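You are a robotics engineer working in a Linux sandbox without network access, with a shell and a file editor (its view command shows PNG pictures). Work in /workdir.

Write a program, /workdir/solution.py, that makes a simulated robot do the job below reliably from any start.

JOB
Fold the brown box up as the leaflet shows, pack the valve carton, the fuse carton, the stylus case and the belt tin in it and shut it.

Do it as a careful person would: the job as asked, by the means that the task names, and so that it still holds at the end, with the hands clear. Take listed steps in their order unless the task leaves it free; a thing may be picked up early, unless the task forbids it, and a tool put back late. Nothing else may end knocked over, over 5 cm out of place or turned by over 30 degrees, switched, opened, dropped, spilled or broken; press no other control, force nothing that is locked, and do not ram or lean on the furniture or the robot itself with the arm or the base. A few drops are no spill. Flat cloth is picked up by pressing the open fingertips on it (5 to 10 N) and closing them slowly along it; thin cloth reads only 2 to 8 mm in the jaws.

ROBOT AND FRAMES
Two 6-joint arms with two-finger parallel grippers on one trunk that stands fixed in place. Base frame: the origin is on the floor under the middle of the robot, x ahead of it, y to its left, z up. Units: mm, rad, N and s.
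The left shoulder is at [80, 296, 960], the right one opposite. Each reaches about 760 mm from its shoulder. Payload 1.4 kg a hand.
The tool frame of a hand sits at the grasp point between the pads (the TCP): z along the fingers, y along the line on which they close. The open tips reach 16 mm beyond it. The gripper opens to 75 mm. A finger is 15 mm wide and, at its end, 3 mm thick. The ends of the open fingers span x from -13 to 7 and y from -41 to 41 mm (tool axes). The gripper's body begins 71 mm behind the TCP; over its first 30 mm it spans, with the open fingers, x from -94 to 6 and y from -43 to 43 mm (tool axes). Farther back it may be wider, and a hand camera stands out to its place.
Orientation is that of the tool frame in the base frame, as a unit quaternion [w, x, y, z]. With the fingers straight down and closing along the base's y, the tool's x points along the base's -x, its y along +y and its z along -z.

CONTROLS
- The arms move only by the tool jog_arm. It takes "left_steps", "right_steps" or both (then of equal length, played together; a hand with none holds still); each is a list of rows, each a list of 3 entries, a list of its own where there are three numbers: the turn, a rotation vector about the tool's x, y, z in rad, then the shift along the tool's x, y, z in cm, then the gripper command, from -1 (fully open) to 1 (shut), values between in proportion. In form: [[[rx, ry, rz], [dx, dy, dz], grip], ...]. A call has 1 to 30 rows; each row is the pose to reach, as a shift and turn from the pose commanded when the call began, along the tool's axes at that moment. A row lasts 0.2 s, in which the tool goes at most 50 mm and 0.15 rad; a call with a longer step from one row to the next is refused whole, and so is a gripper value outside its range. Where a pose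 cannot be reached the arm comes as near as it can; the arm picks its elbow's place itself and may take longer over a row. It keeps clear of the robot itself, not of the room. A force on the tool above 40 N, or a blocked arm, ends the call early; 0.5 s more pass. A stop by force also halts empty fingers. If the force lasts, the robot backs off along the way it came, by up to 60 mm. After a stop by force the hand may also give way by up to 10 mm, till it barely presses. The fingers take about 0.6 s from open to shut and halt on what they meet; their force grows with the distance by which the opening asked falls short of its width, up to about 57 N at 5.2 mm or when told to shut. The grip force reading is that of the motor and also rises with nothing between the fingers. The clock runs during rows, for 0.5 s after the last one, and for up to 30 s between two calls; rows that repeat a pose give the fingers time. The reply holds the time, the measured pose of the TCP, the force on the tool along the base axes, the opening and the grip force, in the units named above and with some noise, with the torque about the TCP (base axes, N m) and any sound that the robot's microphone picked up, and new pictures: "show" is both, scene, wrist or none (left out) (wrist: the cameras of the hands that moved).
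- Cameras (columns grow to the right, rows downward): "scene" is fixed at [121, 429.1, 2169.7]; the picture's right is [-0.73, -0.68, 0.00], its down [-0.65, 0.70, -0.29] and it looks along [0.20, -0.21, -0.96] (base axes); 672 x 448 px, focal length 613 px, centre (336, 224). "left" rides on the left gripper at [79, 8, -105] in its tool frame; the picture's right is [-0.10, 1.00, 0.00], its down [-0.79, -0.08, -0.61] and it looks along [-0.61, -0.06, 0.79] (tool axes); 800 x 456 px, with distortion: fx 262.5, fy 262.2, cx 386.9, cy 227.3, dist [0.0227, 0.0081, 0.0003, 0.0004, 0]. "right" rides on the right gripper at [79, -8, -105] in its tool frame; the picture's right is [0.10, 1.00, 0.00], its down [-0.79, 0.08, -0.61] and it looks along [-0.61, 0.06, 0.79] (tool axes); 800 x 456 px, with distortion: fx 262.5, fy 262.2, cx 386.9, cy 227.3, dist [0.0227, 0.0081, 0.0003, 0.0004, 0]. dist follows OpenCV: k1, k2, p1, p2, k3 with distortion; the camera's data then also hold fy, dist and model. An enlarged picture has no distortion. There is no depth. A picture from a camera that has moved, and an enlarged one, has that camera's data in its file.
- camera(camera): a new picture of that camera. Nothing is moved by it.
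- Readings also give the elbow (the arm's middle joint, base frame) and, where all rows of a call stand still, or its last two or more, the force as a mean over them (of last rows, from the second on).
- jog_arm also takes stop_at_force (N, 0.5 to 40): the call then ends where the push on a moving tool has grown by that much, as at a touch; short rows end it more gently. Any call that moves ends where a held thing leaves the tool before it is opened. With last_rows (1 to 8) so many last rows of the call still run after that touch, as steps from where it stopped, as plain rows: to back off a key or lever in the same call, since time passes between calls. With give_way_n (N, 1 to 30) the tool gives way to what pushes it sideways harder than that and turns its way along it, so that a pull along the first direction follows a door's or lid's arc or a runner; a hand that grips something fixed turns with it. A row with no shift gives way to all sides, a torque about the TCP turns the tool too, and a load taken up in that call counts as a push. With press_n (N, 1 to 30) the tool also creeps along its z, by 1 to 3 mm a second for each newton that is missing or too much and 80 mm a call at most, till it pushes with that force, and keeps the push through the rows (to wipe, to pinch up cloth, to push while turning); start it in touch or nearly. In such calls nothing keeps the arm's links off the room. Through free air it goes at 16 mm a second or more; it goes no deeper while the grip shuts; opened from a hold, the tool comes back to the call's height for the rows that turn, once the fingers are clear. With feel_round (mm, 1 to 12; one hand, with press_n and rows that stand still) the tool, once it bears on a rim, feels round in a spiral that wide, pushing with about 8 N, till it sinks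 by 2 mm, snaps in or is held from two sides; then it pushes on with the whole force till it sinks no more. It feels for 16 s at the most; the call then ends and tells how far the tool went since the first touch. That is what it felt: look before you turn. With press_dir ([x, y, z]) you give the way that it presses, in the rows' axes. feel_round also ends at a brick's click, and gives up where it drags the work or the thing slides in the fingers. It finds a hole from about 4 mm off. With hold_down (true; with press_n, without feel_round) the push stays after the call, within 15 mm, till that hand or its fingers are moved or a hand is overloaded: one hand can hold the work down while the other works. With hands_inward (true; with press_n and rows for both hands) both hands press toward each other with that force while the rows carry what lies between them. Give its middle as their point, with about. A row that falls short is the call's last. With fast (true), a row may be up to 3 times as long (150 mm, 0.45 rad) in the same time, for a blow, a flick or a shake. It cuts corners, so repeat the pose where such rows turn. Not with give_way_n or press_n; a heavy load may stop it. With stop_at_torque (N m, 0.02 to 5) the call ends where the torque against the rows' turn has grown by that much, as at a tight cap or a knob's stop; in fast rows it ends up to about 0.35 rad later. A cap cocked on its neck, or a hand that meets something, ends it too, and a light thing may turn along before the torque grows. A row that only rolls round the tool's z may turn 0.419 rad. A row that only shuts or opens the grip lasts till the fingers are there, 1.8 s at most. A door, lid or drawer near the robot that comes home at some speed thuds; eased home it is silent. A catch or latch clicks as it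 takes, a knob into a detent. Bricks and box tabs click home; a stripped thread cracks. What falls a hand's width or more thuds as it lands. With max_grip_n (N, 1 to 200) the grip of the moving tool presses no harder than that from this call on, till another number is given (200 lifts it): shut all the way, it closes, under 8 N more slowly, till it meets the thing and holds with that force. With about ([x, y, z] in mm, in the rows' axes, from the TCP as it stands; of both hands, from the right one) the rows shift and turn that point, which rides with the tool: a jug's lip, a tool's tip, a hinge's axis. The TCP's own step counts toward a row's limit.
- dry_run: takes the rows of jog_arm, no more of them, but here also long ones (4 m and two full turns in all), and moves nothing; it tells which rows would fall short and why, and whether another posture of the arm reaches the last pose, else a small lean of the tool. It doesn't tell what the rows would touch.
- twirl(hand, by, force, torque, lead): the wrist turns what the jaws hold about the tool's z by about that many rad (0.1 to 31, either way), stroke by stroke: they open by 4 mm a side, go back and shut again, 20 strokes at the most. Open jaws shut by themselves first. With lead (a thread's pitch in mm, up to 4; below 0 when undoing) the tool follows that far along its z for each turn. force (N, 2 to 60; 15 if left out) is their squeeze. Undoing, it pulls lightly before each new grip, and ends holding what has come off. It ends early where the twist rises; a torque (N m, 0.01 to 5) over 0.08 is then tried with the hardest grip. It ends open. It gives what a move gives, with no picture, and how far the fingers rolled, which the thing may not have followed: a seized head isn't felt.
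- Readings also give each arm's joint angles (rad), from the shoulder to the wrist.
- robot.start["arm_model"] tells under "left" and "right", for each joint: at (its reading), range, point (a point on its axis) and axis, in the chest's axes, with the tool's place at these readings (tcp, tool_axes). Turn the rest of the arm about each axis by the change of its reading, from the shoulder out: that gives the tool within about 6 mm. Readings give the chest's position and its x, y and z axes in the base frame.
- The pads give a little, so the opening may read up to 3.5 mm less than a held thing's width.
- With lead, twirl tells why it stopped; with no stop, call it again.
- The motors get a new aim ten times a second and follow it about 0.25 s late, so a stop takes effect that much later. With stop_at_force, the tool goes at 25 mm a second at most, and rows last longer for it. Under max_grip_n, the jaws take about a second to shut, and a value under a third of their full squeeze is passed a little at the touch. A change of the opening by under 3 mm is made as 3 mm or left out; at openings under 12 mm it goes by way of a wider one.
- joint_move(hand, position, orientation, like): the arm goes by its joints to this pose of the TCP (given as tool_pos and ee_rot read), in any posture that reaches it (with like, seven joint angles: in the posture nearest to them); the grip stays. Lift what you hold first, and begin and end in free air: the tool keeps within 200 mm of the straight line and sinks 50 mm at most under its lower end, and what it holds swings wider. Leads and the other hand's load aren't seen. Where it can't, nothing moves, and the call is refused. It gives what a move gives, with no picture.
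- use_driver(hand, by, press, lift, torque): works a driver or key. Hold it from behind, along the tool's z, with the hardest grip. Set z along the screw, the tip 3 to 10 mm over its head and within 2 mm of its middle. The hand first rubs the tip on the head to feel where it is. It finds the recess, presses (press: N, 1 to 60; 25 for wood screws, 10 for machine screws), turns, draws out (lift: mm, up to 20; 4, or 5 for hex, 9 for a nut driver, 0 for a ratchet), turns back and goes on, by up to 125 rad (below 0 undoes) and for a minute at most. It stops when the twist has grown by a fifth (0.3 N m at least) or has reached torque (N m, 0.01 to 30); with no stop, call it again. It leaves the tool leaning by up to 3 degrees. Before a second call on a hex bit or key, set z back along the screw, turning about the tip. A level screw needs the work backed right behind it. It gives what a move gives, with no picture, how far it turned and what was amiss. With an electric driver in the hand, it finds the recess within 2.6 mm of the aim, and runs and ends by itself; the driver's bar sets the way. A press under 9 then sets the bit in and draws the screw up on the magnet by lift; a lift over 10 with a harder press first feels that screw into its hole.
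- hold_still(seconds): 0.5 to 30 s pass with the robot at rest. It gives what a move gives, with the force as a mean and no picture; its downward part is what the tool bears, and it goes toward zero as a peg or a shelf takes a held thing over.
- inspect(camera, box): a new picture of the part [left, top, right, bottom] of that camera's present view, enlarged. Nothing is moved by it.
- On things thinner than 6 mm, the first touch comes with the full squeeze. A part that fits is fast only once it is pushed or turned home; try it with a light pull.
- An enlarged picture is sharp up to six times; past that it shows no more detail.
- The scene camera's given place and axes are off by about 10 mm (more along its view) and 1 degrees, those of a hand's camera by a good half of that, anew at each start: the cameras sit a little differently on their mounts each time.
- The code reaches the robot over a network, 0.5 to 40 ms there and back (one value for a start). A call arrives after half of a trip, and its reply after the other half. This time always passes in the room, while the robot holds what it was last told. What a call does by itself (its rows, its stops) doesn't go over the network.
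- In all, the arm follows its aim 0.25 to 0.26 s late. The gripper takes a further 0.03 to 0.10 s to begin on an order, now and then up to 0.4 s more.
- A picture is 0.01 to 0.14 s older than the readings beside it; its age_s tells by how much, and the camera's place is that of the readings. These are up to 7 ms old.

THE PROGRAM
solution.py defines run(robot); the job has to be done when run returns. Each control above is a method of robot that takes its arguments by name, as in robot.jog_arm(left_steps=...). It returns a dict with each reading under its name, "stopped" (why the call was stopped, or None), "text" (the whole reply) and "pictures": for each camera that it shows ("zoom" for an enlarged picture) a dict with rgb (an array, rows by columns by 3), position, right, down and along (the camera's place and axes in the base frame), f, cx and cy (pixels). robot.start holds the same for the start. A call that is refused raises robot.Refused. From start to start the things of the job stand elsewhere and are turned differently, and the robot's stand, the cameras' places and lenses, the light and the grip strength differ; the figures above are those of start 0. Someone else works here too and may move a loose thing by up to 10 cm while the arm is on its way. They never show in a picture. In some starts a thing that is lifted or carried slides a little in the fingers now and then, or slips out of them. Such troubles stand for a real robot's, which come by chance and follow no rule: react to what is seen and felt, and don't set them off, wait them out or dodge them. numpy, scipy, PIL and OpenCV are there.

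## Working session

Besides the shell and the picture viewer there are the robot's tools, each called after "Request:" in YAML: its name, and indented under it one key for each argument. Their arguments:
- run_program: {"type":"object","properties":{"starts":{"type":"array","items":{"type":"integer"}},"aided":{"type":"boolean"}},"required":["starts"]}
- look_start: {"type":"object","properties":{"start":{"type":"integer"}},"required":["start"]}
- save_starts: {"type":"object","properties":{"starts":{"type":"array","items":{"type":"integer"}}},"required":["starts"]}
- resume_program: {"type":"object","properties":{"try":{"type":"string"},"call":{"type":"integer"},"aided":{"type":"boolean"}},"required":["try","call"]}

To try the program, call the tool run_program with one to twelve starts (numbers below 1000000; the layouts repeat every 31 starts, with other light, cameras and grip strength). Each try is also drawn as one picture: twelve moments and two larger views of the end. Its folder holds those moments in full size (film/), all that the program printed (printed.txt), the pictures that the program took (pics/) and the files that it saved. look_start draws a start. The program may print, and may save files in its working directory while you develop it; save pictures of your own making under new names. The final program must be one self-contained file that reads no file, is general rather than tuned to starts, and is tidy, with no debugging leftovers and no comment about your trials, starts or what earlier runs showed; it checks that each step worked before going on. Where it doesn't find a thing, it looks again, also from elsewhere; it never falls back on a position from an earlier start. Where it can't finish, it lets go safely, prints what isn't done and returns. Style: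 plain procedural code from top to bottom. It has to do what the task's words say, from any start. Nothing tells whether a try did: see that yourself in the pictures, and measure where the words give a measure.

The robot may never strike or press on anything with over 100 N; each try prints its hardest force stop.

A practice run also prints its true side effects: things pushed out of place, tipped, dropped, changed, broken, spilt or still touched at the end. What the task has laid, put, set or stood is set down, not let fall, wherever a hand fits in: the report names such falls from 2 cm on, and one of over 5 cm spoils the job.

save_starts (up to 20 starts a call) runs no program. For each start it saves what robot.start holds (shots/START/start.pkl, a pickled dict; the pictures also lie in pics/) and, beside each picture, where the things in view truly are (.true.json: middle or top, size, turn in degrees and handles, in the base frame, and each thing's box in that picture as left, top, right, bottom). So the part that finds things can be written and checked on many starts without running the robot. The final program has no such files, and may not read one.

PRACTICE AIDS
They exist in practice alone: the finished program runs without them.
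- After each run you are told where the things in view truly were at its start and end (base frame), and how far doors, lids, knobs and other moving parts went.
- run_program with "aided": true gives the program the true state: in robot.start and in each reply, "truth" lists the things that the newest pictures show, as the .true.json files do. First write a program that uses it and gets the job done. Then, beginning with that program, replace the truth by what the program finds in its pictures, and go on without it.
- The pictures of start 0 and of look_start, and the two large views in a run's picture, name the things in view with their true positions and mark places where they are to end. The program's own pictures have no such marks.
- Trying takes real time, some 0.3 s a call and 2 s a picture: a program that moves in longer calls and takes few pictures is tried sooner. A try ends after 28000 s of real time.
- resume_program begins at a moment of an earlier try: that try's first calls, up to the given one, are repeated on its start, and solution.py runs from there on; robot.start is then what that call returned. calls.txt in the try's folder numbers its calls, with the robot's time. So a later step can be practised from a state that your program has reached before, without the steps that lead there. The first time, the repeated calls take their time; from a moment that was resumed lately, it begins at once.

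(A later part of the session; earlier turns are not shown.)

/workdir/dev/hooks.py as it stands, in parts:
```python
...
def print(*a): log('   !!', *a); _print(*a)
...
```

Request:
resume_program:
  try: "108_start518767"
  call: 369
  aided: true

```text
start 518767: the program ran to its end; ended at 1353 s after 171 calls; force stops 0; side effects: sp valve was dropped, not set down; valve carton was let fall 5 cm into its place; picture: runs/114_start518767/film.png
truly, at the start (base frame, mm): brown box middle [435.0, 200.0, 741.0], turned 39.0 degrees; valve carton middle [363.0, -157.0, 762.0], turned -87.0 degrees; brown box inside top [434.0, 201.0, 743.0], turned 39.0 degrees; fuse carton middle [432.0, -186.0, 762.0], turned -102.0 degrees; stylus case middle [503.0, -155.0, 760.0], turned -81.0 degrees; belt tin middle [577.0, -189.0, 759.0], turned -93.0 degrees; brown box left side middle [341.0, 124.0, 741.0], turned to 0.0 degrees (shut 90.0, open 0.0); brown box left front ear middle [400.0, 50.0, 741.0], turned to -0.0 degrees (shut 90.0, open 0.0); order board middle [477.0, -174.0, 745.0], turned -93.0 degrees; brown box left back ear middle [283.0, 196.0, 741.0], turned to 0.0 degrees (shut 90.0, open 0.0); brown box front wall middle [493.0, 127.0, 741.0], turned to -0.0 degrees (shut 90.0, open 0.0); brown box wall top middle [510.0, 106.0, 741.0], turned to -0.0 degrees (shut 90.0, open 0.0); brown box inner wall middle [527.0, 85.0, 741.0], turned to -0.0 degrees (shut 90.0, open 0.0); brown box back wall middle [376.0, 273.0, 741.0], turned to -0.0 degrees (shut 90.0, open 0.0); brown box left lid wing middle [233.0, 274.0, 741.0], turned to 0.0 degrees (shut 90.0, open 0.0); brown box lid middle [321.0, 341.0, 741.0], turned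 to -0.0 degrees (shut 90.0, open 0.0)
truly, at the end (base frame, mm): brown box middle [389.0, 102.0, 741.0], turned 4.0 degrees; brown box inside top [388.0, 104.0, 743.0], turned 4.0 degrees; brown box left back ear middle [315.0, 163.0, 766.0], turned to 89.4 degrees (shut 90.0, open 0.0); brown box back wall middle [384.0, 172.0, 766.0], turned to 87.6 degrees (shut 90.0, open 0.0); brown box left lid wing middle [297.0, 101.0, 768.0], turned to 93.4 degrees (shut 90.0, open 0.0); brown box left side middle [292.0, 96.0, 766.0], turned to 89.7 degrees (shut 90.0, open 0.0); brown box lid middle [388.0, 109.0, 786.0], turned to 95.4 degrees (shut 90.0, open 0.0); putty tin middle [570.0, -375.0, 757.0], turned -100.0 degrees; order board middle [477.0, -174.0, 745.0], turned -93.0 degrees; brown box right side middle [485.0, 108.0, 766.0], turned to 89.7 degrees (shut 90.0, open 0.0); brown box left front ear middle [325.0, 32.0, 766.0], turned to 89.6 degrees (shut 90.0, open 0.0); brown box wall top middle [393.0, 36.0, 789.0], turned to 91.7 degrees (shut 90.0, open 0.0)
truly, parts that move: brown box left side turns from 90 (shut) to 0 (open) degrees: 0 at the start, 0 to 136.2 on the way, 89.7 at the end; brown box left front ear turns from 90 (shut) to 0 (open) degrees: -0 at the start, -2.1 to 140.3 on the way, 89.6 at the end; brown box left back ear turns from 90 (shut) to 0 (open) degrees: 0 at the start, -2 to 139.2 on the way, 89.4 at the end; brown box front wall turns from 90 (shut) to 0 (open) degrees: -0 at the start, -6.1 to 91.3 on the way, 89.4 at the end; brown box wall top turns from 90 (shut) to 0 (open) degrees: -0 at the start, -0.2 to 97.5 on the way, 91.7 at the end; brown box inner wall turns from 90 (shut) to 0 (open) degrees: -0 at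 the start, -0 to 103.5 on the way, 87.4 at the end; brown box back wall turns from 90 (shut) to 0 (open) degrees: -0 at the start, -0.7 to 90.5 on the way, 87.6 at the end; brown box left lid wing turns from 90 (shut) to 0 (open) degrees: 0 at the start, 0 to 170.4 on the way, 93.4 at the end
While trying to pack the valve carton: dev: dropped
While trying to pack the fuse carton: dev: dropped
While trying to pack the stylus case: dev: dropped
While trying to pack the belt tin: dev: dropped
While trying to pack the belt tin: the right hand did not get hold of the belt tin
11:33 12:29 13:29 14:58 15:15 16:6 real 870s cpu 56s
```

```bash
cd /workdir && wc -l src/*.py && cat mk2.sh && ls bak && ls runs | tail -20
```

```text
   220 src/a_kin.py
   226 src/b_move.py
   281 src/c_box.py
   236 src/d_survey.py
   259 src/e_plan.py
   456 src/f_fold.py
   133 src/g_things.py
   174 src/h_pack.py
    96 src/i_shut.py
    98 src/z_run.py
  2179 total
#!/bin/bash
cd /workdir; cat src/*.py "$@" > solution.py; python3 -m py_compile solution.py; python3 -m pyflakes solution.py 2>/dev/null | head
src_1319
src_1350
src_1530
src_1730
src_1815
107_start6
107_start62
107_start8007
107_start83
108_start135257
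108_start151963
108_start274607
108_start518767
108_start593691
108_start788507
108_start791365
108_start79585
108_start830443
108_start876319
109_start593691
110_start79585
111_start593691
112_start79585
113_start830443
114_start518767
```

```bash
cd /workdir && cat src/h_pack.py src/i_shut.py src/z_run.py
```

```text
# ---------------------------------------------------------------- packing

GRIP_HEIGHT, HOVER, LOW, OVER_WALLS = 12.0, 55.0, 58.0, 82.0
LOOKOUTS = [((450, -180), 0, 240), ((520, -130), 50, 170), ((380, -150), -50, 170), ((540, -280), -40, 170),
            ((360, -290), 40, 170), ((420, 20), 0, 230)]


def spot_thing(view, name, middle, reach):
    """Notes where the thing lies, if the view shows it."""
    item, taken = THINGS[name], [(S.box @ T)[:2, 3] for T in S.packed.values()]
    for look_of in (item.hue, whiteness) if item.round else (item.hue,):
        for score, T in sorted(sightings(view, item, middle, reach, look_of), key=lambda sighting: -sighting[0]):
            if score > 0.54 and all(np.linalg.norm(T[:2, 3] - place) > 28 for place in taken):
                S.places[name] = T
                return True
    return False


def search_for(name):
    """Looks for a thing round where it was last seen, and then over the board and the box from several places."""
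    near = [(S.places.pop(name)[:2, 3], 0, 170)] if name in S.places else []
    for middle, roll, height in near + LOOKOUTS + [(S.box[:2, 3], 0, 200)]:
        T = viewpoint('right', np.r_[middle, TABLE], roll, height=max(height, clear_height()))
        if T is not None:
            travel('right', T, OPEN, frame=WORLD)
            view = view_of(snapshot('right'))
            for other in THINGS:
                if other not in S.places and other not in S.packed:
                    spot_thing(view, other, middle, 280)
            if name in S.places:
                return
    raise Setback(f'the {name} was not found')


def grip_margin(name, T, gap):
    """The margin, of reach and of room, that the open hand has when it comes down to T."""
    corners = moved(T, np.vstack(hand_parts(gap)[:3] + [CAMERA]))
    margins_ = [200 * (joints_for('right', raised(T, height))[1] - 0.02) for height in (0, HOVER)]
    margins_.append(min(off_fixtures(corners), AMPLE))
    low = moved(T, [(x, sign * (gap / 2 + 5), -12) for x in (-18, -6, 6) for sign in (-1, 1)])
    for other, place in [*S.places.items(), *((other, S.box @ T) for other, T in S.packed.items())]:
        if other != name:
            margins_.append(4 * outside_of(THINGS[other], *moved(inverse(place), low)[:, :2].T).min())
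    if min(margins_) > -10:
        margins_.append(4 * room_round(inverse(S.box) @ T, gap))
    return min(margins_)


def gripping(place, camera_side, lean, slant):
    """The hand with its pads on the middle of a thing that stands at place."""
    T = hand_pose(place + Z * (GRIP_HEIGHT + 0.25 * abs(lean)), camera_side, lean, camera_side + 90)
    return slanted(T, slant) @ shift([0, 0, 5 / cos(slant)])


def choose_grip(name, liked):
    """The best grip, in the thing's frame: across it, or by its ends where its sides are shut in; a failed one counts less."""
    item, best = THINGS[name], SimpleNamespace(worth=-np.inf)
    kinds = [(item.width, range(0, 360, 30 if item.round else 180), 0)] + [(item.length, (90, 270), 45)] * (not item.round)
    for (span, sides, extra), lean, slant in product(kinds, (0, -10, 10, -20, 20), (0, 14, 28, 38, 48, -12)):
        gap, cost = min(OPEN, span + 22), extra + 0.8 * abs(lean) + 0.25 * abs(slant - liked) + 8 * (abs(slant - liked) > 15)
        for side in sides:
            if best.worth < AMPLE - cost and span / 2 * sin(abs(lean)) + 0.25 * abs(lean) < item.height - 12:
                T = gripping(ZERO, side, lean, slant)
                margin = grip_margin(name, S.places[name] @ T, gap)
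                failures = sum(steps_needed(S.places[name] @ T, failed, 25, 0.2) == 1 for failed in S.failed_grips)
                worth = margin - cost - 50 * (margin < 1) - 12 * failures
                if worth > best.worth:
                    best = SimpleNamespace(worth=worth, margin=margin, pose=T, slant=slant, span=span, gap=gap)
    if best.margin < -5:
        raise Setback(f'the {name} lies where the hand cannot take it')
    return best


def set_aside(name, T):
    """Moves a thing that the hand holds by its ends at T a little to where the fingers can get to its sides."""
    place, gap = S.places[name], THINGS[name].width + 22
    step = max((shift(side * 24 * place[:3, 1]) for side in (-1, 1)), key=lambda step: max(
        grip_margin(name, step @ place @ gripping(ZERO, side, 0, slant), gap) for side in (0, 180) for slant in (0, 28)))
    move('right', [way(raised(T, 14), stride=8)], frame=WORLD)
    set_down(step @ T)
    S.places[name] = step @ place


def pick_up(name, liked):
    """Hovers over the thing until a picture shows it right under the hand, and takes it; gives the hand's slant."""
    item = THINGS[name]
    for _ in range(7):
        if name not in S.places:
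            search_for(name)
        before, grip = S.places[name], choose_grip(name, liked)
        travel('right', eased('right', raised(before @ grip.pose, HOVER + 1.6 * max(0, grip.slant - 20))), OPEN, 85, WORLD)
        if not spot_thing(view_of(snapshot('right')), name, before[:2, 3], 130):
            S.failed_grips.append(before @ grip.pose)
            search_for(name)
            continue
        x, y, yaw = planar(inverse(before) @ S.places[name])
        yaw = 0 if item.round else (yaw + 90) % 180 - 90
        if np.hypot(x, y) < 14 and abs(yaw) < 15:
            T = raised(before @ shift([x, y, 0]) @ turn(Z, yaw) @ grip.pose, S.places[name][2, 3] - before[2, 3])
            S.failed_grips.append(T)
            move('right', [way(raised(T, 35), grip.gap, stride=12), way(raised(T, 24), rows=3), way(T, stride=8), way(T)], frame=WORLD)
            S.carrying = T
            clamp('right', grip.span - 5, grip.span + 1.5, name)
            S.failed_grips.clear()
            if grip.span == item.width:
                return grip.slant
            set_aside(name, T)
    raise Setback(f'the {name} was not where it had been seen')


def off_walls(T):
    """How far outside the box's walls a pose lies."""
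    return (abs(moved(inverse(S.box), T[:3, 3])[:2]) - [97, 69]).max()


def carry_to(goal, height):
    """Takes what the right hand holds to above goal: low, at that height only near the box, and in over its front wall."""
    def lifted(T):
        return eased('right', raised(T, TABLE + np.interp(off_walls(T), [60, 110], [height, LOW]) - T[2, 3]))

    stations = [S.aim['right'].pose, goal]
    if off_walls(stations[0]) > 40 and off_walls(goal) < 0:
        x, y, _ = moved(inverse(S.box), goal[:3, 3])
        stations.insert(1, shift(S.box[:3, :3] @ [-0.6 * x, -100 - y, 0]) @ goal)
    path = [lifted(stations[0])]
    for station in stations[1:]:
        first, last = (joints_for('right', T)[0] for T in (path[-1], lifted(station)))
        count = int(abs(last - first).max() / 0.09) + 1
        path += [lifted(tips_at('right', first + (last - first) * k / count)) for k in range(1, count + 1)]
    move('right', [way(path[0], stride=12)] + [way(T, stride=22) for T in path[1:]] + [way(path[-1])], frame=WORLD)


def set_down(T):
    """Lowers what the right hand holds until it bears on what is under it, and lets go of it."""
    move('right', [way(raised(T, 14), stride=12), way(raised(T, -3), stride=4), way(raised(T, -3))], frame=WORLD)
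    S.carrying = None
    let_go('right', min(OPEN, opening('right') + 14))
    move('right', [way(raised(T, 22), stride=10), way(eased('right', raised(T, HOVER + 8)), stride=15)], frame=WORLD)


def placing(name, slant):
    """The hand over a thing's spot, its camera toward the front, slanted no more than the front wall allows."""
    x, y = THINGS[name].spot
    return gripping(np.array([x, y, FLOOR]), 270, 0, min(slant, 40 + y / 2))


def pack(name):
    """Puts one thing in its spot in the box, and makes sure by a picture that it lies there."""
    wanted = [other for other in THINGS if other not in S.packed]
    wish = arrange([plan(right=[way(raised(placing(other, slant), up), 40) for other in wanted for up in (0, 55)],
                         rests=[(x, y) for x in (-54, 54) for y in (-30, 30)], worth=worth, slant=slant)
                    for slant, worth in ((14, 0), (28, -5), (38, -12))])
    park('left')
    item, slant = THINGS[name], pick_up(name, wish.slant)
    T = placing(name, wish.slant)
    for more in (0, 10, 20):
        goal = S.box @ T
        carry_to(goal, OVER_WALLS + more + item.length / 2 * abs(sin(slant - wish.slant)))
        if not see_box(view_of(snapshot('right')), [({}, {})]):
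            raise Setback('the box was not made out from above it')
        if np.linalg.norm((S.box @ T - goal)[:3, 3]) < 12:
            break
    move('right', [way(raised(T, aim('right')[2, 3] - T[2, 3]), rows=2)])
    set_down(S.box @ T)
    set_jaws('right', OPEN, 2)
    S.places[name] = raised(S.box @ shift([*item.spot, 0]) @ turn(Z, 90), FLOOR)
    if not spot_thing(view_of(snapshot('right')), name, S.places[name][:2, 3], 130):
        search_for(name)
    x, y, yaw = planar(inverse(S.box) @ S.places[name])
    if abs(x - item.spot[0]) < 11 and abs(y - item.spot[1]) < item.play and (item.round or abs(cos(yaw)) < 0.4):
        S.packed[name] = inverse(S.box) @ S.places.pop(name)
    return name in S.packed


# ---------------------------------------------------------------- shutting the lid

LID_X = -10


def rearward(angle):
    return np.array([0, cos(angle), sin(angle)])


def on_lid(wall, lid, reach):
    """The point of the lid's outer face that lies reach from its crease."""
    return [LID_X, 69, HALF_CARD] + 48 * rearward(wall) + reach * rearward(wall + lid) - HALF_CARD * rearward(wall + lid + 90)


def behind_lid(wall, lid, reach, force=ZERO, gap=0, **pace):
    """The left hand's front finger behind the lid."""
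    total = wall + lid
    tip = on_lid(wall, lid, reach) if total > 65 else on_lid(wall, lid, 129) - (129 - reach) * rearward(65)
    return fingertip(tip + 2.3 * cos(np.clip(total - 65, 0, 90)) * Y, -1, 35, gap, np.interp(total, [50, 120], [27, 14]), force, **pace)


def astride_lid(lid, down, forward, **pace):
    """The left hand's front finger pressing the lid down, and its rear one holding the back wall up."""
    tip = on_lid(90, lid, 50)
    _, back, up = np.array([LID_X, 71.5, 38]) - tip
    point = fingertip(tip, -1, atan2(-up, back), np.hypot(back, up), 14, [0, -forward, -down], **pace)
    point.at = point.at * (down - forward) / (down + forward + 1e-6)
    return point


def shoehorn(y, z, push=0, down=0, **pace):
    """The right hand's shut fingers, whose rear face bears on the edge of the lid's flap."""
    return fingertip([LID_X, y, z], 1, -24, 0, 0, [0, push, -down], **pace)


def at_flap_edge(angle, push, **pace):
    _, y, z = on_lid(90, 64, 129) + 39.6 * rearward(154 + angle)
    return shoehorn(y - 2, max(57, z - 14), push, 0.22 * push, **pace)


def look_at_lid():
    shut = {'back wall': 88, 'lid': 94, 'lid flap': 88, 'left lid wing': 90, 'right lid wing': 90, 'left back ear': 89,
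            'right back ear': 89}
    ajar = [({'back wall': wall, 'lid': lid, 'lid flap': 62}, {'lid': (lid - 20, lid + 15), 'lid flap': (30, 90)})
            for wall, lid in ((33, 20), (48, 35), (52, 52))]
    look(guesses=[(shut, {})] + ajar)


def lid_is_shut():
    return S.angles['back wall'] > 75 and S.angles['back wall'] + S.angles['lid'] > 165


def shut_lid():
    """The left hand brings the lid over and presses it down while the right one guides its flap in behind the front wall."""
    if lid_is_shut():
        return True
    wall, lid = S.angles['back wall'], S.angles['lid']
    reach = np.interp(wall + lid, [50, 120], [105, 76])
    first = shift(22 * rearward(max(wall + lid, 90) - 90)) @ behind_lid(wall, lid, reach).pose
    arrange([plan([way(first, 0), way(backed_out(first, 50), 0), behind_lid(62, 24, 90), behind_lid(90, 30, 76), astride_lid(58, 0, 0), astride_lid(86, 0, 0)],
                  [on_wall_top(LID_X), way(raised(on_wall_top(LID_X).pose, 25), 0), shoehorn(-118, 75), shoehorn(-48, 38), shoehorn(-80, 100)],
                  [(LID_X, -69), (LID_X, 69)])])
    travel('left', backed_out(first, 50), 0)
    move('left', [way(first, stride=15)])
    T = on_wall_top(LID_X).pose
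    travel('right', raised(T, 25), 0, 100)
    move('right', [way(raised(T, 8), rows=2), way(T, rows=3), on_wall_top(LID_X, 4, rows=2), on_wall_top(LID_X, 15, rows=5)])
    half = max(30, min(lid, 55))
    move('left', [behind_lid(a, b, far, force * rearward(max(a + b, 65) + 100))
                  for a, b, far, force in ramp(14, (wall, 90), (lid, half), (reach, 76), (1.5, 2.6))])
    move('left', [behind_lid(90, b, far, force * rearward(way_), gap)
                  for b, far, force, way_, gap in ramp(10, (half, 58), (76, 50), (2.6, 4.2), (190 + half, 268), (0, 60))]
         + [astride_lid(58, 4.2, 0, rows=3)])
    move('right', [way(T, rows=4), way(raised(T, 7), rows=2), way(shift([0, -55, 14]) @ T, stride=15),
                   way(shift([0, -30, 0]) @ at_flap_edge(46, 0).pose, rows=2), way(shift([0, -16, 0]) @ at_flap_edge(46, 0).pose, rows=2)])
    tuck = list(zip(range(46, 95, 8), (1, 2, 3, 3.8, 4.4, 4.8, 5.2)))
    play([astride_lid(60, 4.2, 0.7 * push, rows=2) for _, push in tuck], [at_flap_edge(angle, push, rows=2) for angle, push in tuck])
    play([astride_lid(64, 5.5, 4, rows=4), astride_lid(70, 9, 4, rows=4)], [shoehorn(-49, 56, 5.5, rows=4), shoehorn(-48, 39, 5.5, rows=4)])
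    play([astride_lid(76, 15, 3, rows=4), astride_lid(82, 19, 1, rows=4)], [shoehorn(-50, 39, 4, rows=4), shoehorn(-53, 42, 1, rows=4)])
    play([astride_lid(86, 16, 0, rows=4), astride_lid(90, 12, 3, rows=4)], [shoehorn(-62, 58, rows=4), shoehorn(-80, 100, rows=4)])
    move('left', [way(aim('left'), rows=5), way(raised(aim('left'), 90), stride=10)])
    look_at_lid()
    return lid_is_shut()



def press_home():
    """Presses the front wall's tabs and the lid's front home once more, and feels whether the lid lies level."""
    press_wall_top([(LID_X, 2)])
    touch = shoehorn(-40, 48).pose
    move('right', [way(raised(touch, 25)), way(raised(touch, 8), rows=2), shoehorn(-40, 48, down=2, rows=4), way(touch, force=-2 * Z, rows=2)])
    height = true_pose('right')[2, 3] - TABLE
    move('right', [way(raised(touch, 40))])
    return height < 56
# ---------------------------------------------------------------- the job

def begin(robot):
    S.robot, S.reading, S.heard, S.adrift, S.carrying = robot, robot.start, '', set(), None
    S.errors = {hand: np.zeros(15) for hand in HANDS}
    S.first_joints = {hand: read_joints(hand) for hand in HANDS}
    S.command, S.joints, S.aim, S.lag = {}, {}, {}, {}
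    for hand in HANDS:
        take_over(hand, OPEN)
    S.angles, S.farthest, S.places, S.packed, S.failed_grips = dict(FLAT), 520, {}, {}, []


def put_back():
    """Sets what the right hand holds down where it came from, or else right below where it is."""
    below = raised(S.aim['right'].pose, S.carrying[2, 3] - BOARD - S.aim['right'].pose[2, 3])
    try:
        carry_to(S.carrying, OVER_WALLS + 10)
        set_down(S.carrying)
    except Setback:
        set_down(below)


def get_clear():
    """Lets go of whatever the hands hold or press on, and takes them out of the way."""
    try:
        if S.carrying is not None and opening('right') > 15 and S.aim['right'].pose[2, 3] > S.carrying[2, 3] + 6:
            put_back()
    except Setback as setback:
        print(f'While putting a thing back: {setback}')
    S.carrying = None
    for hand in ('right', 'left'):
        T, gap = S.aim[hand].pose, min(OPEN, opening(hand) + 22)
        for step in (-T[:3, 2], [0.2, 0, 1], [0.8, 0, 0.5]):
            try:
                path = [way(eased(hand, shift(np.multiply(step, length)) @ T)) for length in (12, 25, 38, 50)]
                move(hand, [way(T, gap, rows=4)] + path, frame=WORLD)
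                park(hand)
                break
            except Setback as setback:
                print(f'While getting clear: {setback}')


def look_after_setback(step, *arguments):
    """Looks at the box with an open mind about the panels that the step was moving; things are to be sought anew."""
    S.places.clear()
    if step is roll_front_wall:
        look_at_front_wall()
    elif step in (shut_lid, press_home):
        look_at_lid()
    elif step in (fold_flap, flatten_wing):
        look_at_flap(*arguments, 0, 110)
    elif step is not survey:
        moving = {fold_ears: EARS, raise_front_wall: ['front wall'], raise_back_wall: ['back wall', 'lid']}.get(step, [])
        look(doubtful={name: (0, 100) for name in moving})


def attempt(what, step, *arguments):
    """Tries a step until it reports that it is done; after a setback the hands get clear and the box is looked at anew."""
    shaken = False
    for _ in range(20):
        try:
            if shaken:
                look_after_setback(step, *arguments)
            shaken = False
            if step(*arguments):
                return True
        except Setback as setback:
            print(f'While trying to {what}: {setback}')
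            get_clear()
            shaken = True
    return False


def run(robot):
    begin(robot)
    steps = [('find the box and measure the arms', survey),
             ('fold the left side up', fold_flap, 'left side'),
             ('fold the right side up', fold_flap, 'right side'),
             ('fold the ears in', fold_ears),
             ('raise the front wall', raise_front_wall),
             ('roll the front wall over the ears', roll_front_wall),
             ('lock the tabs', lock_tabs),
             ('fold the left wing', flatten_wing, 'left lid wing'),
             ('fold the right wing', flatten_wing, 'right lid wing'),
             ("fold the lid's flap", fold_flap, 'lid flap'),
             ('raise the back wall', raise_back_wall),
             *[(f'pack the {name}', pack, name) for name in THINGS],
             ('shut the lid', shut_lid),
             ('press the lid and the tabs home', press_home)]
    for index, (what, step, *arguments) in enumerate(steps):
        if not attempt(what, step, *arguments):
            get_clear()
            print('Not done: ' + '; '.join(what for what, *_ in steps[index:]) + '.')
            return
    for hand in HANDS:
        park(hand)
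```

```bash
cd /workdir && cat dev/st.sh; ls runs/111_start593691 | head -20; cat runs/111_start593691/printed.txt | head -40; dev/st.sh 111_start593691 11 14 | cut -c1-220 | head -90
```

```text
#!/bin/bash
# st.sh RUNDIR-prefix from-step [to-step]: compact log
f=$(ls -d /workdir/runs/$1*| head -1)/log.txt
awk -v a=$2 -v b=${3:-$2} '/^==/{n=$2+0} n>=a&&n<=b' $f | grep -v "travel<look [^A-Z]*[LR] d[^]]*] F[^]]*] g[0-9./]*$\|travel<park\|snapshot<[a-z_]*$\|get_clear" | sed 's/<[a-z_]* / /; s/ F\[[^]]*\]//g; s/-0\([] ]\)/0\1/g; s/\(g[0-9]*\)\.[0-9]\/[01]\( \|$\)/\1 /g' | cut -c1-130
calls.txt
film
film.png
log.txt
pics
printed.txt
solution.py
states.pkl
While trying to pack the fuse carton: the right hand did not get hold of the fuse carton
While trying to pack the fuse carton: the right hand did not get hold of the fuse carton
Not done: shut the lid; press the lid and the tabs home.
12:51 13:12 14:14 15:373 FAILED real 1228s cpu 234s
== 12 pack the fuse carton
   DROPS {'valve carton': None, 'fuse carton': None, 'stylus case': None, 'belt tin': None}
   PLAN [361 98 5] margin 26 worth -5 
#421 travel R d[3 2 1] g74 
   SPOT fuse carton [0.61, 0.0, 0.0, -0.14, 0.08] [432 116 90] err [-4 -11 0 2]
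   SPOT stylus case [0.95, 0.0] [463 -113 96] err [-5 -8 0 -1]
   SPOT belt tin [1.0, -0.03, -0.17, 0.09, -0.04] [536 -147 0] err [-4 -5 0 -85]
   GRIP span 68 slant 28 z [15 -47 -87] margin 20
#423 travel R d[0 0 -1] g74 
   SPOT fuse carton [0.63] [437 126 88] err [1 -1 0 0]
#425 pick_up R d[-1 0 -1] g74 
#426 set_jaws R d[0 -1 -1] g70.1/16
   !! While trying to pack the fuse carton: the right hand did not get hold of the fuse carton
#431 travel L d[1 -2 0] g74 
   fit match 0.81 support 144 doubt 0.2 {}
   LOOK [361 98 5] err [1 -7 0] WT80/89 IW99/90
   PLAN [361 98 5] margin 26 worth -5 
#434 travel R d[0 2 -1] g74 
   SPOT fuse carton [0.61, 0.17, 0.0, -0.13, 0.09] [430 115 90] err [-4 -11 0 1]
   SPOT stylus case [0.95, 0.0] [463 -113 96] err [-5 -8 0 -1]
   SPOT belt tin [1.0, -0.03, 0.09, -0.15, -0.03] [536 -148 0] err [-4 -6 0 -85]
   GRIP span 24 slant 28 z [47 -30 -83] margin 3
#436 travel R d[0 3 1] g74 
   SPOT fuse carton [0.65, 0.45] [435 126 90] err [1 0 0 1]
#438 pick_up R d[5 5 9] g46 
#439 set_jaws R d[5 5 9] g35.8/16 brown[356 103 741 4 0] valve[302 105 755 -85 0] fuse[438 125 756 94 180] RB85 BW26
   !! While trying to pack the fuse carton: the right hand did not get hold of the fuse carton
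#444 travel L d[0 -3 1] g74 
   fit match 0.49 support 88 doubt 0.4 {}
   fit match 0.51 support 89 doubt 0.4 {}
#446 travel L d[-1 -1 2] g74 
   fit match 0.64 support 122 doubt 0.3 {}
   fit match 0.67 support 128 doubt 0.3 {}
   LOOK [353 98 3] err [0 -7 1] WT80/89 IW99/90 BW28/15 FL50/55
   PLAN [353 98 3] margin 26 worth 0 
#449 travel R d[2 0 1] g74 
   SPOT fuse carton [0.59, 0.0, 0.0, -0.13, 0.07] [430 110 92] err [-4 -12 0 0]
   SPOT stylus case [0.94, 0.0] [463 -113 96] err [-5 -8 0 -1]
   SPOT belt tin [1.0, -0.02, -0.16, 0.08, -0.02] [536 -148 0] err [-4 -6 0 -85]
   GRIP span 68 slant 38 z [0 -62 -79] margin 18
#451 travel R d[1 3 1] g74 
   SPOT fuse carton [0.61] [437 120 92] err [3 -2 0 0]
#453 pick_up R d[-1 0 0] g74 fuse[434 124 755 93 180]
#454 set_jaws R d[-1 -1 -3] g67.5/16 fuse[434 122 755 93 180]
#455 set_aside R d[-1 0 -3] g67.5/16 fuse[434 123 769 92 179]
#456 set_down R d[-1 -2 -1] g67.5/16 fuse[412 120 755 92 180]
#457 set_jaws R d[0 -1 -1] g74 
#458 set_down R d[2 1 0] g74 
   GRIP span 24 slant 14 z [24 -33 -91] margin 26
#459 travel R d[-1 -1 -5] g74 
   SPOT fuse carton [0.63, 0.4] [414 117 92] err [2 -3 0 0]
#461 pick_up R d[-1 -1 -2] g45 
#462 set_jaws R d[-1 1 -1] g23.7/17 fuse[412 120 758 92 160]
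#463 carry_to R d[1 1 -1] g23.7/16 fuse[407 105 824 93 180]
   fit match 0.60 support 93 doubt 0.1 {}
   fit match 0.61 support 94 doubt 0.1 {}
#465 pack R d[0 -1 -2] g23.7/16 fuse[407 108 822 93 180]
#466 set_down R d[-2 1 3] g23.7/16 fuse[407 111 755 93 180]
#467 set_jaws R d[-3 0 1] g37 
#468 set_down R d[-1 1 -1] g37 
#469 set_jaws R d[-1 1 -1] g74 
   SPOT fuse carton [0.61, 0.61] [408 111 92] err [1 0 0 -1]
== 13 pack the stylus case
   PLAN [354 104 3] margin 26 worth 0 
   GRIP span 30 slant 14 z [24 0 -97] margin 26
#471 travel R d[1 0 -3] g74 
   SPOT stylus case [0.82, 0.84] [467 -113 98] err [-1 -8 0 1]
#473 pick_up R d[-1 0 -1] g52 
#474 set_jaws R d[-2 -1 -3] g29.4/16 stylus[466 -106 760 -82 0]
#475 carry_to R d[1 1 0] g29.4/16 stylus[356 91 824 -88 0]
   fit match 0.79 support 99 doubt 0.2 {}
#477 pack R d[0 0 -1] g29.4/16 stylus[354 89 823 -88 0]
#478 set_down R d[-1 -1 1] g29.4/16 stylus[353 89 753 -87 0]
#479 set_jaws R d[-2 -2 -1] g43 
#480 set_down R d[0 0 -1] g43 
#481 set_jaws R d[0 1 0] g74 
   SPOT stylus case [0.9] [352 86 90] err [-1 -3 0 -3]
== 14 pack the belt tin
   PLAN [352 104 3] margin 26 worth 0 
   GRIP span 47 slant 14 z [12 -21 -97] margin 26
#483 travel R d[0 0 -2] g74 
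#484 travel R d[0 0 -3] g74 
   SPOT belt tin [0.93] [539 -146 0] err [-1 -4 0 -85]
#486 pick_up R d[-1 -1 -2] g68 
#487 set_jaws R d[0 0 -3] g45.8/15
#488 carry_to R d[8 -106 0] g45.8/16 belt[365 36 825 58 0]
#489 carry_to R d[-1 2 -1] g45.8/16 belt[350 142 823 58 1]
   fit match 0.80 support 66 doubt 0.5 {}
#491 pack R d[0 1 -1] g45.8/16
#492 set_down R d[-1 1 2] g45.8/16 belt[350 143 753 58 0]
```

```bash
cd /workdir && cat dev/hooks.py; cat dev/x_drop.py
```

```text
# ======== development only
import pickle, time, traceback, sys, zlib, base64
np.set_printoptions(precision=0, suppress=True, linewidth=200)
D = SimpleNamespace(calls=0, truth={}, seen={}, t0=time.time(), step=-1, first=0, last=99, states={}, log=open('log.txt', 'w'), views=[], rows=0, tries=20)
SHORT = dict(zip(NAMES[1:], 'FW WT IW BW LID FL LS LB LF LW RS RB RF RW'.split()))
_ask, _run, _attempt, _look, _arrange, _calibrate, _table_picture, _match_box = ask, run, attempt, look, arrange, calibrate, table_picture, match_box
D.spots, D.pics = [], {}
def keep(view):
    if D.calls not in D.pics: D.pics[D.calls] = (cv2.imencode('.jpg', view.rgb.astype('u1')[..., ::-1], [1, 96])[1], view.hand, view.focal, view.centre, view.dist)
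def log(*a): _print(*a, file=D.log, flush=True)
def nums(v): return '[' + ' '.join(f'{x:.0f}' for x in v) + ']'
def ask(control, **k):
    D.calls += 1
    r = _ask(control, **k); s = ''
    for t in r.get('truth', []):
        D.truth[t['name']] = t; n = t['name'][10:]
        if n in SHORT and abs(t['now'] - D.seen.get(n, 0)) > 1.5: D.seen[n] = t['now']; s += f" {SHORT[n]}{t['now']:.0f}"
        if n not in SHORT and 'centre' in t and t['name'] != 'brown box inside':
            c = np.r_[t['centre'], t.get('yaw', 0), t.get('tilt', 0)]
            if abs(c - D.seen.get(t['name'], c if t['name'] != 'brown box' else 0)).max() > 1.5: s += f" {t['name'].split()[0]}{nums(c)}"; D.seen[t['name']] = c
            D.seen.setdefault(t['name'], c)
    names = [f for f in (sys._getframe(i).f_code.co_name for i in range(1, 8) if i < len(traceback.extract_stack())) if f not in ('ask', 'send', 'play', 'move', 'attempt', 'run', '<module>', '<listcomp>')]
    R = getattr(S, 'box', WORLD)[:3, :3].T
    for h in HANDS:
        if h + '_steps' in k: s = f" {h[0].upper()} d{nums(R @ (true_pose(h) - S.aim[h].pose)[:3, 3])} F{nums(R @ r[h + '_contact_force'])} g{opening(h)}/{squeeze(h):.0f}" + s
    if r.get('heard'): s += f" HEARD {r['heard']}"
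    if r.get('stopped'): s += f" STOP {r['stopped'][:80]}"
    log(f"#{D.calls} {'<'.join(names[:2])}{s}")
    return r
def match_box(view, angles, doubtful, *a):
    fit = _match_box(view, angles, doubtful, *a)
    log(f'   fit match {fit.match:.2f} support {fit.support} doubt {fit.place_doubt:.1f}', {SHORT[n]: (round(fit.angles[n]), round(float(fit.doubt[n]), 1)) for n in doubtful})
    keep(view); D.views.append((D.calls, view.pose, S.box, dict(angles), doubtful, {h: (true_pose(h), opening(h)) for h in HANDS}, dict(D.truth)))
    return fit
def look(*a, **k):
    _look(*a, **k); b = D.truth.get('brown box'); s = ''
    if b:
        s = 'err ' + nums(planar(S.box) - planar(on_table(*b['centre'][:2], b['yaw']) @ shift([0, 1.9, 0])))
        s += ''.join(f" {SHORT[n]}{S.angles[n]:.0f}/{D.seen[n]:.0f}" for n in D.seen if n in SHORT and abs(S.angles[n] - D.seen[n]) > 3)
    log('   LOOK', nums(planar(S.box)), s); D.states[f'c{D.calls}'] = state()
_after = look_after_setback
def look_after_setback(*a):
    _after(*a); D.left -= 1
    if D.left <= 0: raise RuntimeError('dev: enough tries')
_print = print
def print(*a): log('   !!', *a); _print(*a)
def arrange(w, *a, **k):
    c = _arrange(w, *a, **k); log('   PLAN', nums(planar(S.box)), f'margin {margins(planar(S.box)[None], c)[0]:.0f} worth {c.worth}', getattr(getattr(c, 'flap', 0), 'camera_side', '')); return c
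def state(): return zlib.compress(pickle.dumps(({k: v for k, v in vars(S).items() if k != 'robot' and k != 'reading'}, D.calls, D.seen, {k: v for k, v in S.reading.items() if k not in ('pictures', 'truth')})))
def attempt(what, *a):
    D.step += 1
    if not D.first <= D.step <= D.last: return True
    D.states[D.step] = state(); log(f'== {D.step} {what}'); c = D.calls
    D.left = D.tries; D.name = a[0].__name__
    ok = _attempt(what, *a); D.states[D.step + 1] = state(); D.summary.append(f'{D.step}:{D.calls - c}' + ('' if ok else ' FAILED')); return ok
_spot_thing, _choose_grip = spot_thing, choose_grip
def spot_thing(view, name, *a):
    D.spots.append((D.calls, name, a, view.pose, S.box, S.grey, {h: (true_pose(h), opening(h)) for h in HANDS}, dict(D.truth))); keep(view)
    F = sightings(view, THINGS[name], *a, THINGS[name].hue); ok = _spot_thing(view, name, *a); t = D.truth.get(name); s = ''
    if ok and t: p = planar(S.places[name]); s = 'err ' + nums([*(p[:2] - t['centre'][:2]), S.places[name][2, 3] + THINGS[name].height / 2 - t['centre'][2], (p[2] - t.get('yaw', 0) + 90) % 180 - 90])
    log('   SPOT', name, [round(float(f[0]), 2) for f in F], nums(planar(S.places[name])) if ok else 'none', s); return ok
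def choose_grip(name, liked):
    g = _choose_grip(name, liked); log(f'   GRIP span {g.span} slant {g.slant} z {nums(100 * g.pose[:3, 2])} margin {g.margin:.0f}'); return g
def calibrate(shots, tips):
    D.cost = _calibrate(shots, tips); return D.cost
def table_picture(shots):
    c = _table_picture(shots); log('   CAL', len(shots), f'cost {D.cost:.0f}', *[S.errors[h].round(1).tolist() for h in HANDS]); np.save('map.npy', c.astype('f2')); return c
def run(robot):
    D.summary = []
    try: _run(robot)
    except Exception: print(traceback.format_exc()[-900:] if 'dev: enough' not in traceback.format_exc()[-30:] else 'enough tries')
    pickle.dump((D.states, D.views, D.spots, D.pics), open('states.pkl', 'wb'))
    print(' '.join(D.summary), f'real {time.time()-D.t0:.0f}s cpu {time.process_time():.0f}s')
NEW_STATE = {'failed_grips': []}
D.drops = {}
_carry1, _pack1 = carry_to, pack
def pack(name):
    D.thing = name
    if not D.drops:
        k = int(S.errors['left'][0] * 1000) % 4
        k = DROP_SHIFT.get(int(round(S.errors['left'][6])), k)
        spots = [25, 0, 130, -40]
        D.drops = {n: None if k is None else spots[(i + k) % 4] for i, n in enumerate(THINGS)}; log('   DROPS', D.drops)
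    return _pack1(name)
def carry_to(goal, height):
    global move
    limit = D.drops.get(D.thing)
    if limit is None: return _carry1(goal, height)
    D.drops[D.thing] = None
    _move1 = move
    def move(hand, points, **o):
        apart = [(abs(moved(inverse(S.box), p.pose[:3, 3])[:2]) - [97, 69]).max() for p in points]
        n = next((i for i, a in enumerate(apart) if a <= limit), len(points) - 1)
        _move1(hand, points[:n + 1], **o)
        _move1(hand, [way(S.aim[hand].pose, 62), way(S.aim[hand].pose, rows=4), way(S.aim[hand].pose, 0), way(S.aim[hand].pose, rows=5)], **o)
        take_over(hand, 0); S.adrift.update(HANDS)
        raise Setback('dev: dropped')
    try: _carry1(goal, height)
    finally: move = _move1
DROP_SHIFT = {1: None, 6: None, -9: 2, -5: 3}
```

```bash
cd /workdir && dev/st.sh 111_start593691 14 15 | cut -c1-170 | sed -n 14,75p
```

```text
#493 set_jaws R d[-1 -1 -2] g59 
#494 set_down R d[1 2 3] g59 
#495 set_jaws R d[1 2 3] g74 
   SPOT belt tin [0.95, 0.37, 0.02, -0.04, -0.06] [351 144 0] err [1 1 0 -58]
== 15 shut the lid
#498 travel L d[-2 -1 1] g32 
#499 take_hold L d[-2 -1 0] g32 
#500 set_jaws L d[-2 -1 -1] g2.2/52 brown[350 103 742 3 1] valve[296 106 756 -86 1] fuse[405 110 755 93 179] stylus[350 88 754 -88
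#501 slide_to L d[1 0 -1] g2.2/53 brown[358 110 742 -9 0] valve[306 125 756 -99 0] fuse[413 106 755 81 180] stylus[355 96 754 -100
#502 set_jaws L d[1 0 0] g30 
#503 leave_hold L d[2 0 1] g30 
#504 travel L d[0 0 -1] g74 
   fit match 0.86 support 146 doubt 0.2 {}
   LOOK [360 106 -9] err [2 -6 0] RB83/78 WT80/89 IW99/90 LW91/95
   PLAN [360 106 -9] margin 26 worth 0 
#506 travel L d[-1 0 -1] g0.0/37
#507 shut_lid L d[0 -1 -1] g0.0/37
#508 travel R d[-2 0 -2] g0.0/36
#509 shut_lid R d[-3 1 -3] g0.0/35
#510 shut_lid L d[5 1 5] g0.0/38 valve[300 109 755 -95 0] fuse[416 91 755 74 180] LID72 LW104 RW104 BW56
#511 shut_lid L d[3 9 0] g60 valve[298 103 755 -90 0] fuse[416 85 755 72 180] LID130 BW15 LW121 LB156 RW131
#512 shut_lid R d[0 1 1] g0.0/37 fuse[416 83 755 71 180] RW126
#513 shut_lid R d[3 23 11] g0.0/36 L d[2 -2 2] g60 brown[357 100 741 -9 0] valve[296 92 755 -90 0] fuse[415 73 755 70 180] stylus[
#514 shut_lid R d[1 16 10] g0.0/35 L d[2 -4 1] g57 FL74 BW19 LB160
#515 shut_lid R d[-1 2 0] g0.0/36 L d[1 -6 1] g54.7/2 FL55 BW28 LW123 LB169 RW123
#516 shut_lid R d[-2 -1 -1] g0.0/36 L d[1 -11 4] g54 valve[300 88 755 -90 0] fuse[410 70 755 71 180] BW33 LW133 LB172 RW133
#517 shut_lid L d[1 -1 1] g54 LID86 LW102 RW104 BW35 LB136
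#519 travel L d[1 -2 1] g74 LID81 LW95 RW97 LB102 BW33 RB102
   fit match 0.41 support 61 doubt 0.6 {}
   fit match 0.37 support 53 doubt 0.6 {'LID': (20, 10.0), 'FL': (62, 10.0)}
   fit match 0.50 support 69 doubt 0.5 {'LID': (35, 3.0), 'FL': (30, 0.8)}
   fit match 0.73 support 106 doubt 0.5 {'LID': (46, 0.9), 'FL': (69, 2.8)}
   LOOK [358 91 -8] err [1 -10 1] LB80/102 RB83/102 WT80/89 IW99/90 BW56/33 FL69/55 LID46/81
   PLAN [358 91 -8] margin 26 worth 0 
#521 travel L d[0 2 0] g0.0/40
#522 shut_lid L d[-1 1 -1] g0.0/41
#523 travel R d[-3 0 -1] g0.0/38
#524 shut_lid R d[-4 2 -3] g0.0/38
#525 shut_lid L d[-4 1 -5] g0.0/40 LID94 LW104 BW51 LB165 RW106
#526 shut_lid L d[-2 1 7] g59 LID127 BW28 LW102 LB172
#527 shut_lid R d[1 1 0] g0.0/38
#528 shut_lid R d[3 21 11] g0.0/38 L d[-2 -3 8] g60 brown[357 98 741 -9 0] belt[362 136 752 46 0] BW30
#529 shut_lid R d[2 26 21] g0.0/38 L d[-2 -6 6] g56 brown[357 95 741 -9 0] valve[299 84 755 -90 0] fuse[410 67 755 72 180] stylus[
#530 shut_lid R d[-1 5 4] g0.0/38 L d[-2 -4 5] g56 FL55
#531 shut_lid R d[-1 -1 1] g0.0/38 L d[-3 -10 7] g54.1/2 BW34 LW115 RW115
#532 shut_lid L d[1 -1 2] g53 LID86 LW101 RW103 LB137
#534 travel L d[3 -1 0] g74 LID81 LW95 RW97 LB104
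   fit match 0.59 support 105 doubt 0.7 {}
   fit match 0.43 support 87 doubt 0.6 {'LID': (20, 9.0), 'FL': (62, 10.0)}
   fit match 0.62 support 108 doubt 0.6 {'LID': (35, 3.7), 'FL': (54, 1.7)}
   fit match 0.60 support 134 doubt 0.7 {'LID': (52, 1.7), 'FL': (35, 1.2)}
   fit match 0.50 support 88 doubt 0.9 {}
   fit match 0.15 support 19 doubt 2.1 {'LID': (20, 4.9), 'FL': (62, 10.0)}
   fit match 0.40 support 77 doubt 0.7 {'LID': (35, 3.4), 'FL': (65, 1.8)}
   fit match 0.54 support 122 doubt 0.8 {'LID': (50, 1.8), 'FL': (34, 1.2)}
#536 travel L d[0 0 0] g74 
   fit match 0.49 support 109 doubt 0.4 {'LID': (54, 2.3)}
   fit match 0.50 support 112 doubt 0.4 {'LID': (53, 2.3)}
#538 travel L d[1 -2 -1] g74 RB104
   fit match 0.47 support 92 doubt 1.5 {'LID': (41, 1.8)}
   fit match 0.45 support 71 doubt 1.9 {'LID': (35, 4.6)}
#540 travel L d[-1 0 1] g74 
```

```bash
cd /workdir && dev/st.sh 108_start593691 15 15 | cut -c1-150 | tail -16; python3 - <<'E'
import pickle,zlib,sys
sys.path.insert(0,'/workdir')
import numpy as np
from types import SimpleNamespace
for run in ('111_start593691','108_start593691'):
    st,views,spots,pics=pickle.load(open(f'runs/{run}/states.pkl','rb'))
    for k in st:
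        if k in (11,12,13,15) or (isinstance(k,str) and 420<int(k[1:])<510):
            s,c,seen,r=pickle.loads(zlib.decompress(st[k]))
            print(run,k,c,{n:(round(s['angles'][n]),round(seen.get(n,0))) for n in ('back wall','lid','lid flap','left lid wing','right lid wing','left back ear','right back ear')})
E
```

```text
#421 travel R d[-2 -1 -3] g0.0/40
#422 shut_lid R d[-3 0 -3] g0.0/41
#423 shut_lid L d[1 -3 1] g0.0/42 LID32 BW89
#424 shut_lid L d[-4 2 -6] g59 LID62 LB90
#425 shut_lid R d[1 1 0] g0.0/41 RB90
#426 shut_lid R d[0 8 4] g0.0/41 L d[-5 -1 -4] g59 FL100 LID64
#427 shut_lid R d[0 1 0] g0.0/41 L d[-6 -1 -4] g56 FL114 LID73
#428 shut_lid R d[2 3 -4] g0.0/40 L d[-6 6 -4] g57 FL111 BW87 LID86
#429 shut_lid R d[-1 -3 -2] g0.0/41 L d[-8 -3 -4] g54 brown[357 89 741 -10 0] valve[301 101 755 -99 0] fuse[413 84 755 -101 0] sty
#430 shut_lid L d[0 -1 1] g54 FL86 BW88
#432 travel L d[0 0 0] g74 
   fit match 0.72 support 114 doubt 0.5 {}
   fit match 0.40 support 81 doubt 0.6 {'LID': (20, 10.0), 'FL': (62, 10.0)}
   fit match 0.48 support 87 doubt 0.5 {'LID': (35, 4.4), 'FL': (62, 3.2)}
   fit match 0.41 support 77 doubt 0.6 {'LID': (52, 4.6), 'FL': (62, 7.5)}
   LOOK [359 82 -11] err [1 -9 -1] WT80/89 IW99/90 BW84/88 LW91/95 RW90/97
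111_start593691 12 419 {'back wall': (29, 30), 'lid': (16, 15), 'lid flap': (54, 55), 'left lid wing': (93, 95), 'right lid wing': (97, 97), 'left back ear': (82, 83), 'right back ear': (84, 83)}
111_start593691 c432 432 {'back wall': (28, 30), 'lid': (16, 15), 'lid flap': (55, 55), 'left lid wing': (93, 95), 'right lid wing': (97, 97), 'left back ear': (82, 83), 'right back ear': (83, 83)}
111_start593691 c447 447 {'back wall': (28, 15), 'lid': (16, 15), 'lid flap': (50, 55), 'left lid wing': (92, 95), 'right lid wing': (97, 97), 'left back ear': (78, 78), 'right back ear': (84, 85)}
111_start593691 13 470 {'back wall': (28, 15), 'lid': (16, 15), 'lid flap': (50, 55), 'left lid wing': (90, 95), 'right lid wing': (97, 97), 'left back ear': (76, 78), 'right back ear': (84, 85)}
111_start593691 15 496 {'back wall': (21, 15), 'lid': (12, 15), 'lid flap': (50, 55), 'left lid wing': (90, 95), 'right lid wing': (99, 97), 'left back ear': (78, 78), 'right back ear': (87, 85)}
111_start593691 c505 505 {'back wall': (18, 15), 'lid': (12, 15), 'lid flap': (54, 55), 'left lid wing': (91, 95), 'right lid wing': (97, 97), 'left back ear': (80, 78), 'right back ear': (83, 78)}
108_start593691 11 358 {'back wall': (32, 30), 'lid': (14, 15), 'lid flap': (55, 55), 'left lid wing': (98, 95), 'right lid wing': (97, 97), 'left back ear': (82, 83), 'right back ear': (82, 83)}
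108_start593691 12 372 {'back wall': (32, 30), 'lid': (14, 15), 'lid flap': (55, 55), 'left lid wing': (98, 95), 'right lid wing': (100, 97), 'left back ear': (82, 83), 'right back ear': (81, 83)}
108_start593691 13 384 {'back wall': (31, 30), 'lid': (15, 15), 'lid flap': (55, 55), 'left lid wing': (97, 95), 'right lid wing': (100, 97), 'left back ear': (81, 83), 'right back ear': (81, 83)}
108_start593691 15 409 {'back wall': (31, 30), 'lid': (20, 15), 'lid flap': (55, 55), 'left lid wing': (99, 95), 'right lid wing': (101, 97), 'left back ear': (83, 83), 'right back ear': (83, 83)}
108_start593691 c433 433 {'back wall': (84, 88), 'lid': (95, 92), 'lid flap': (88, 86), 'left lid wing': (91, 95), 'right lid wing': (90, 97), 'left back ear': (91, 90), 'right back ear': (89, 90)}
```

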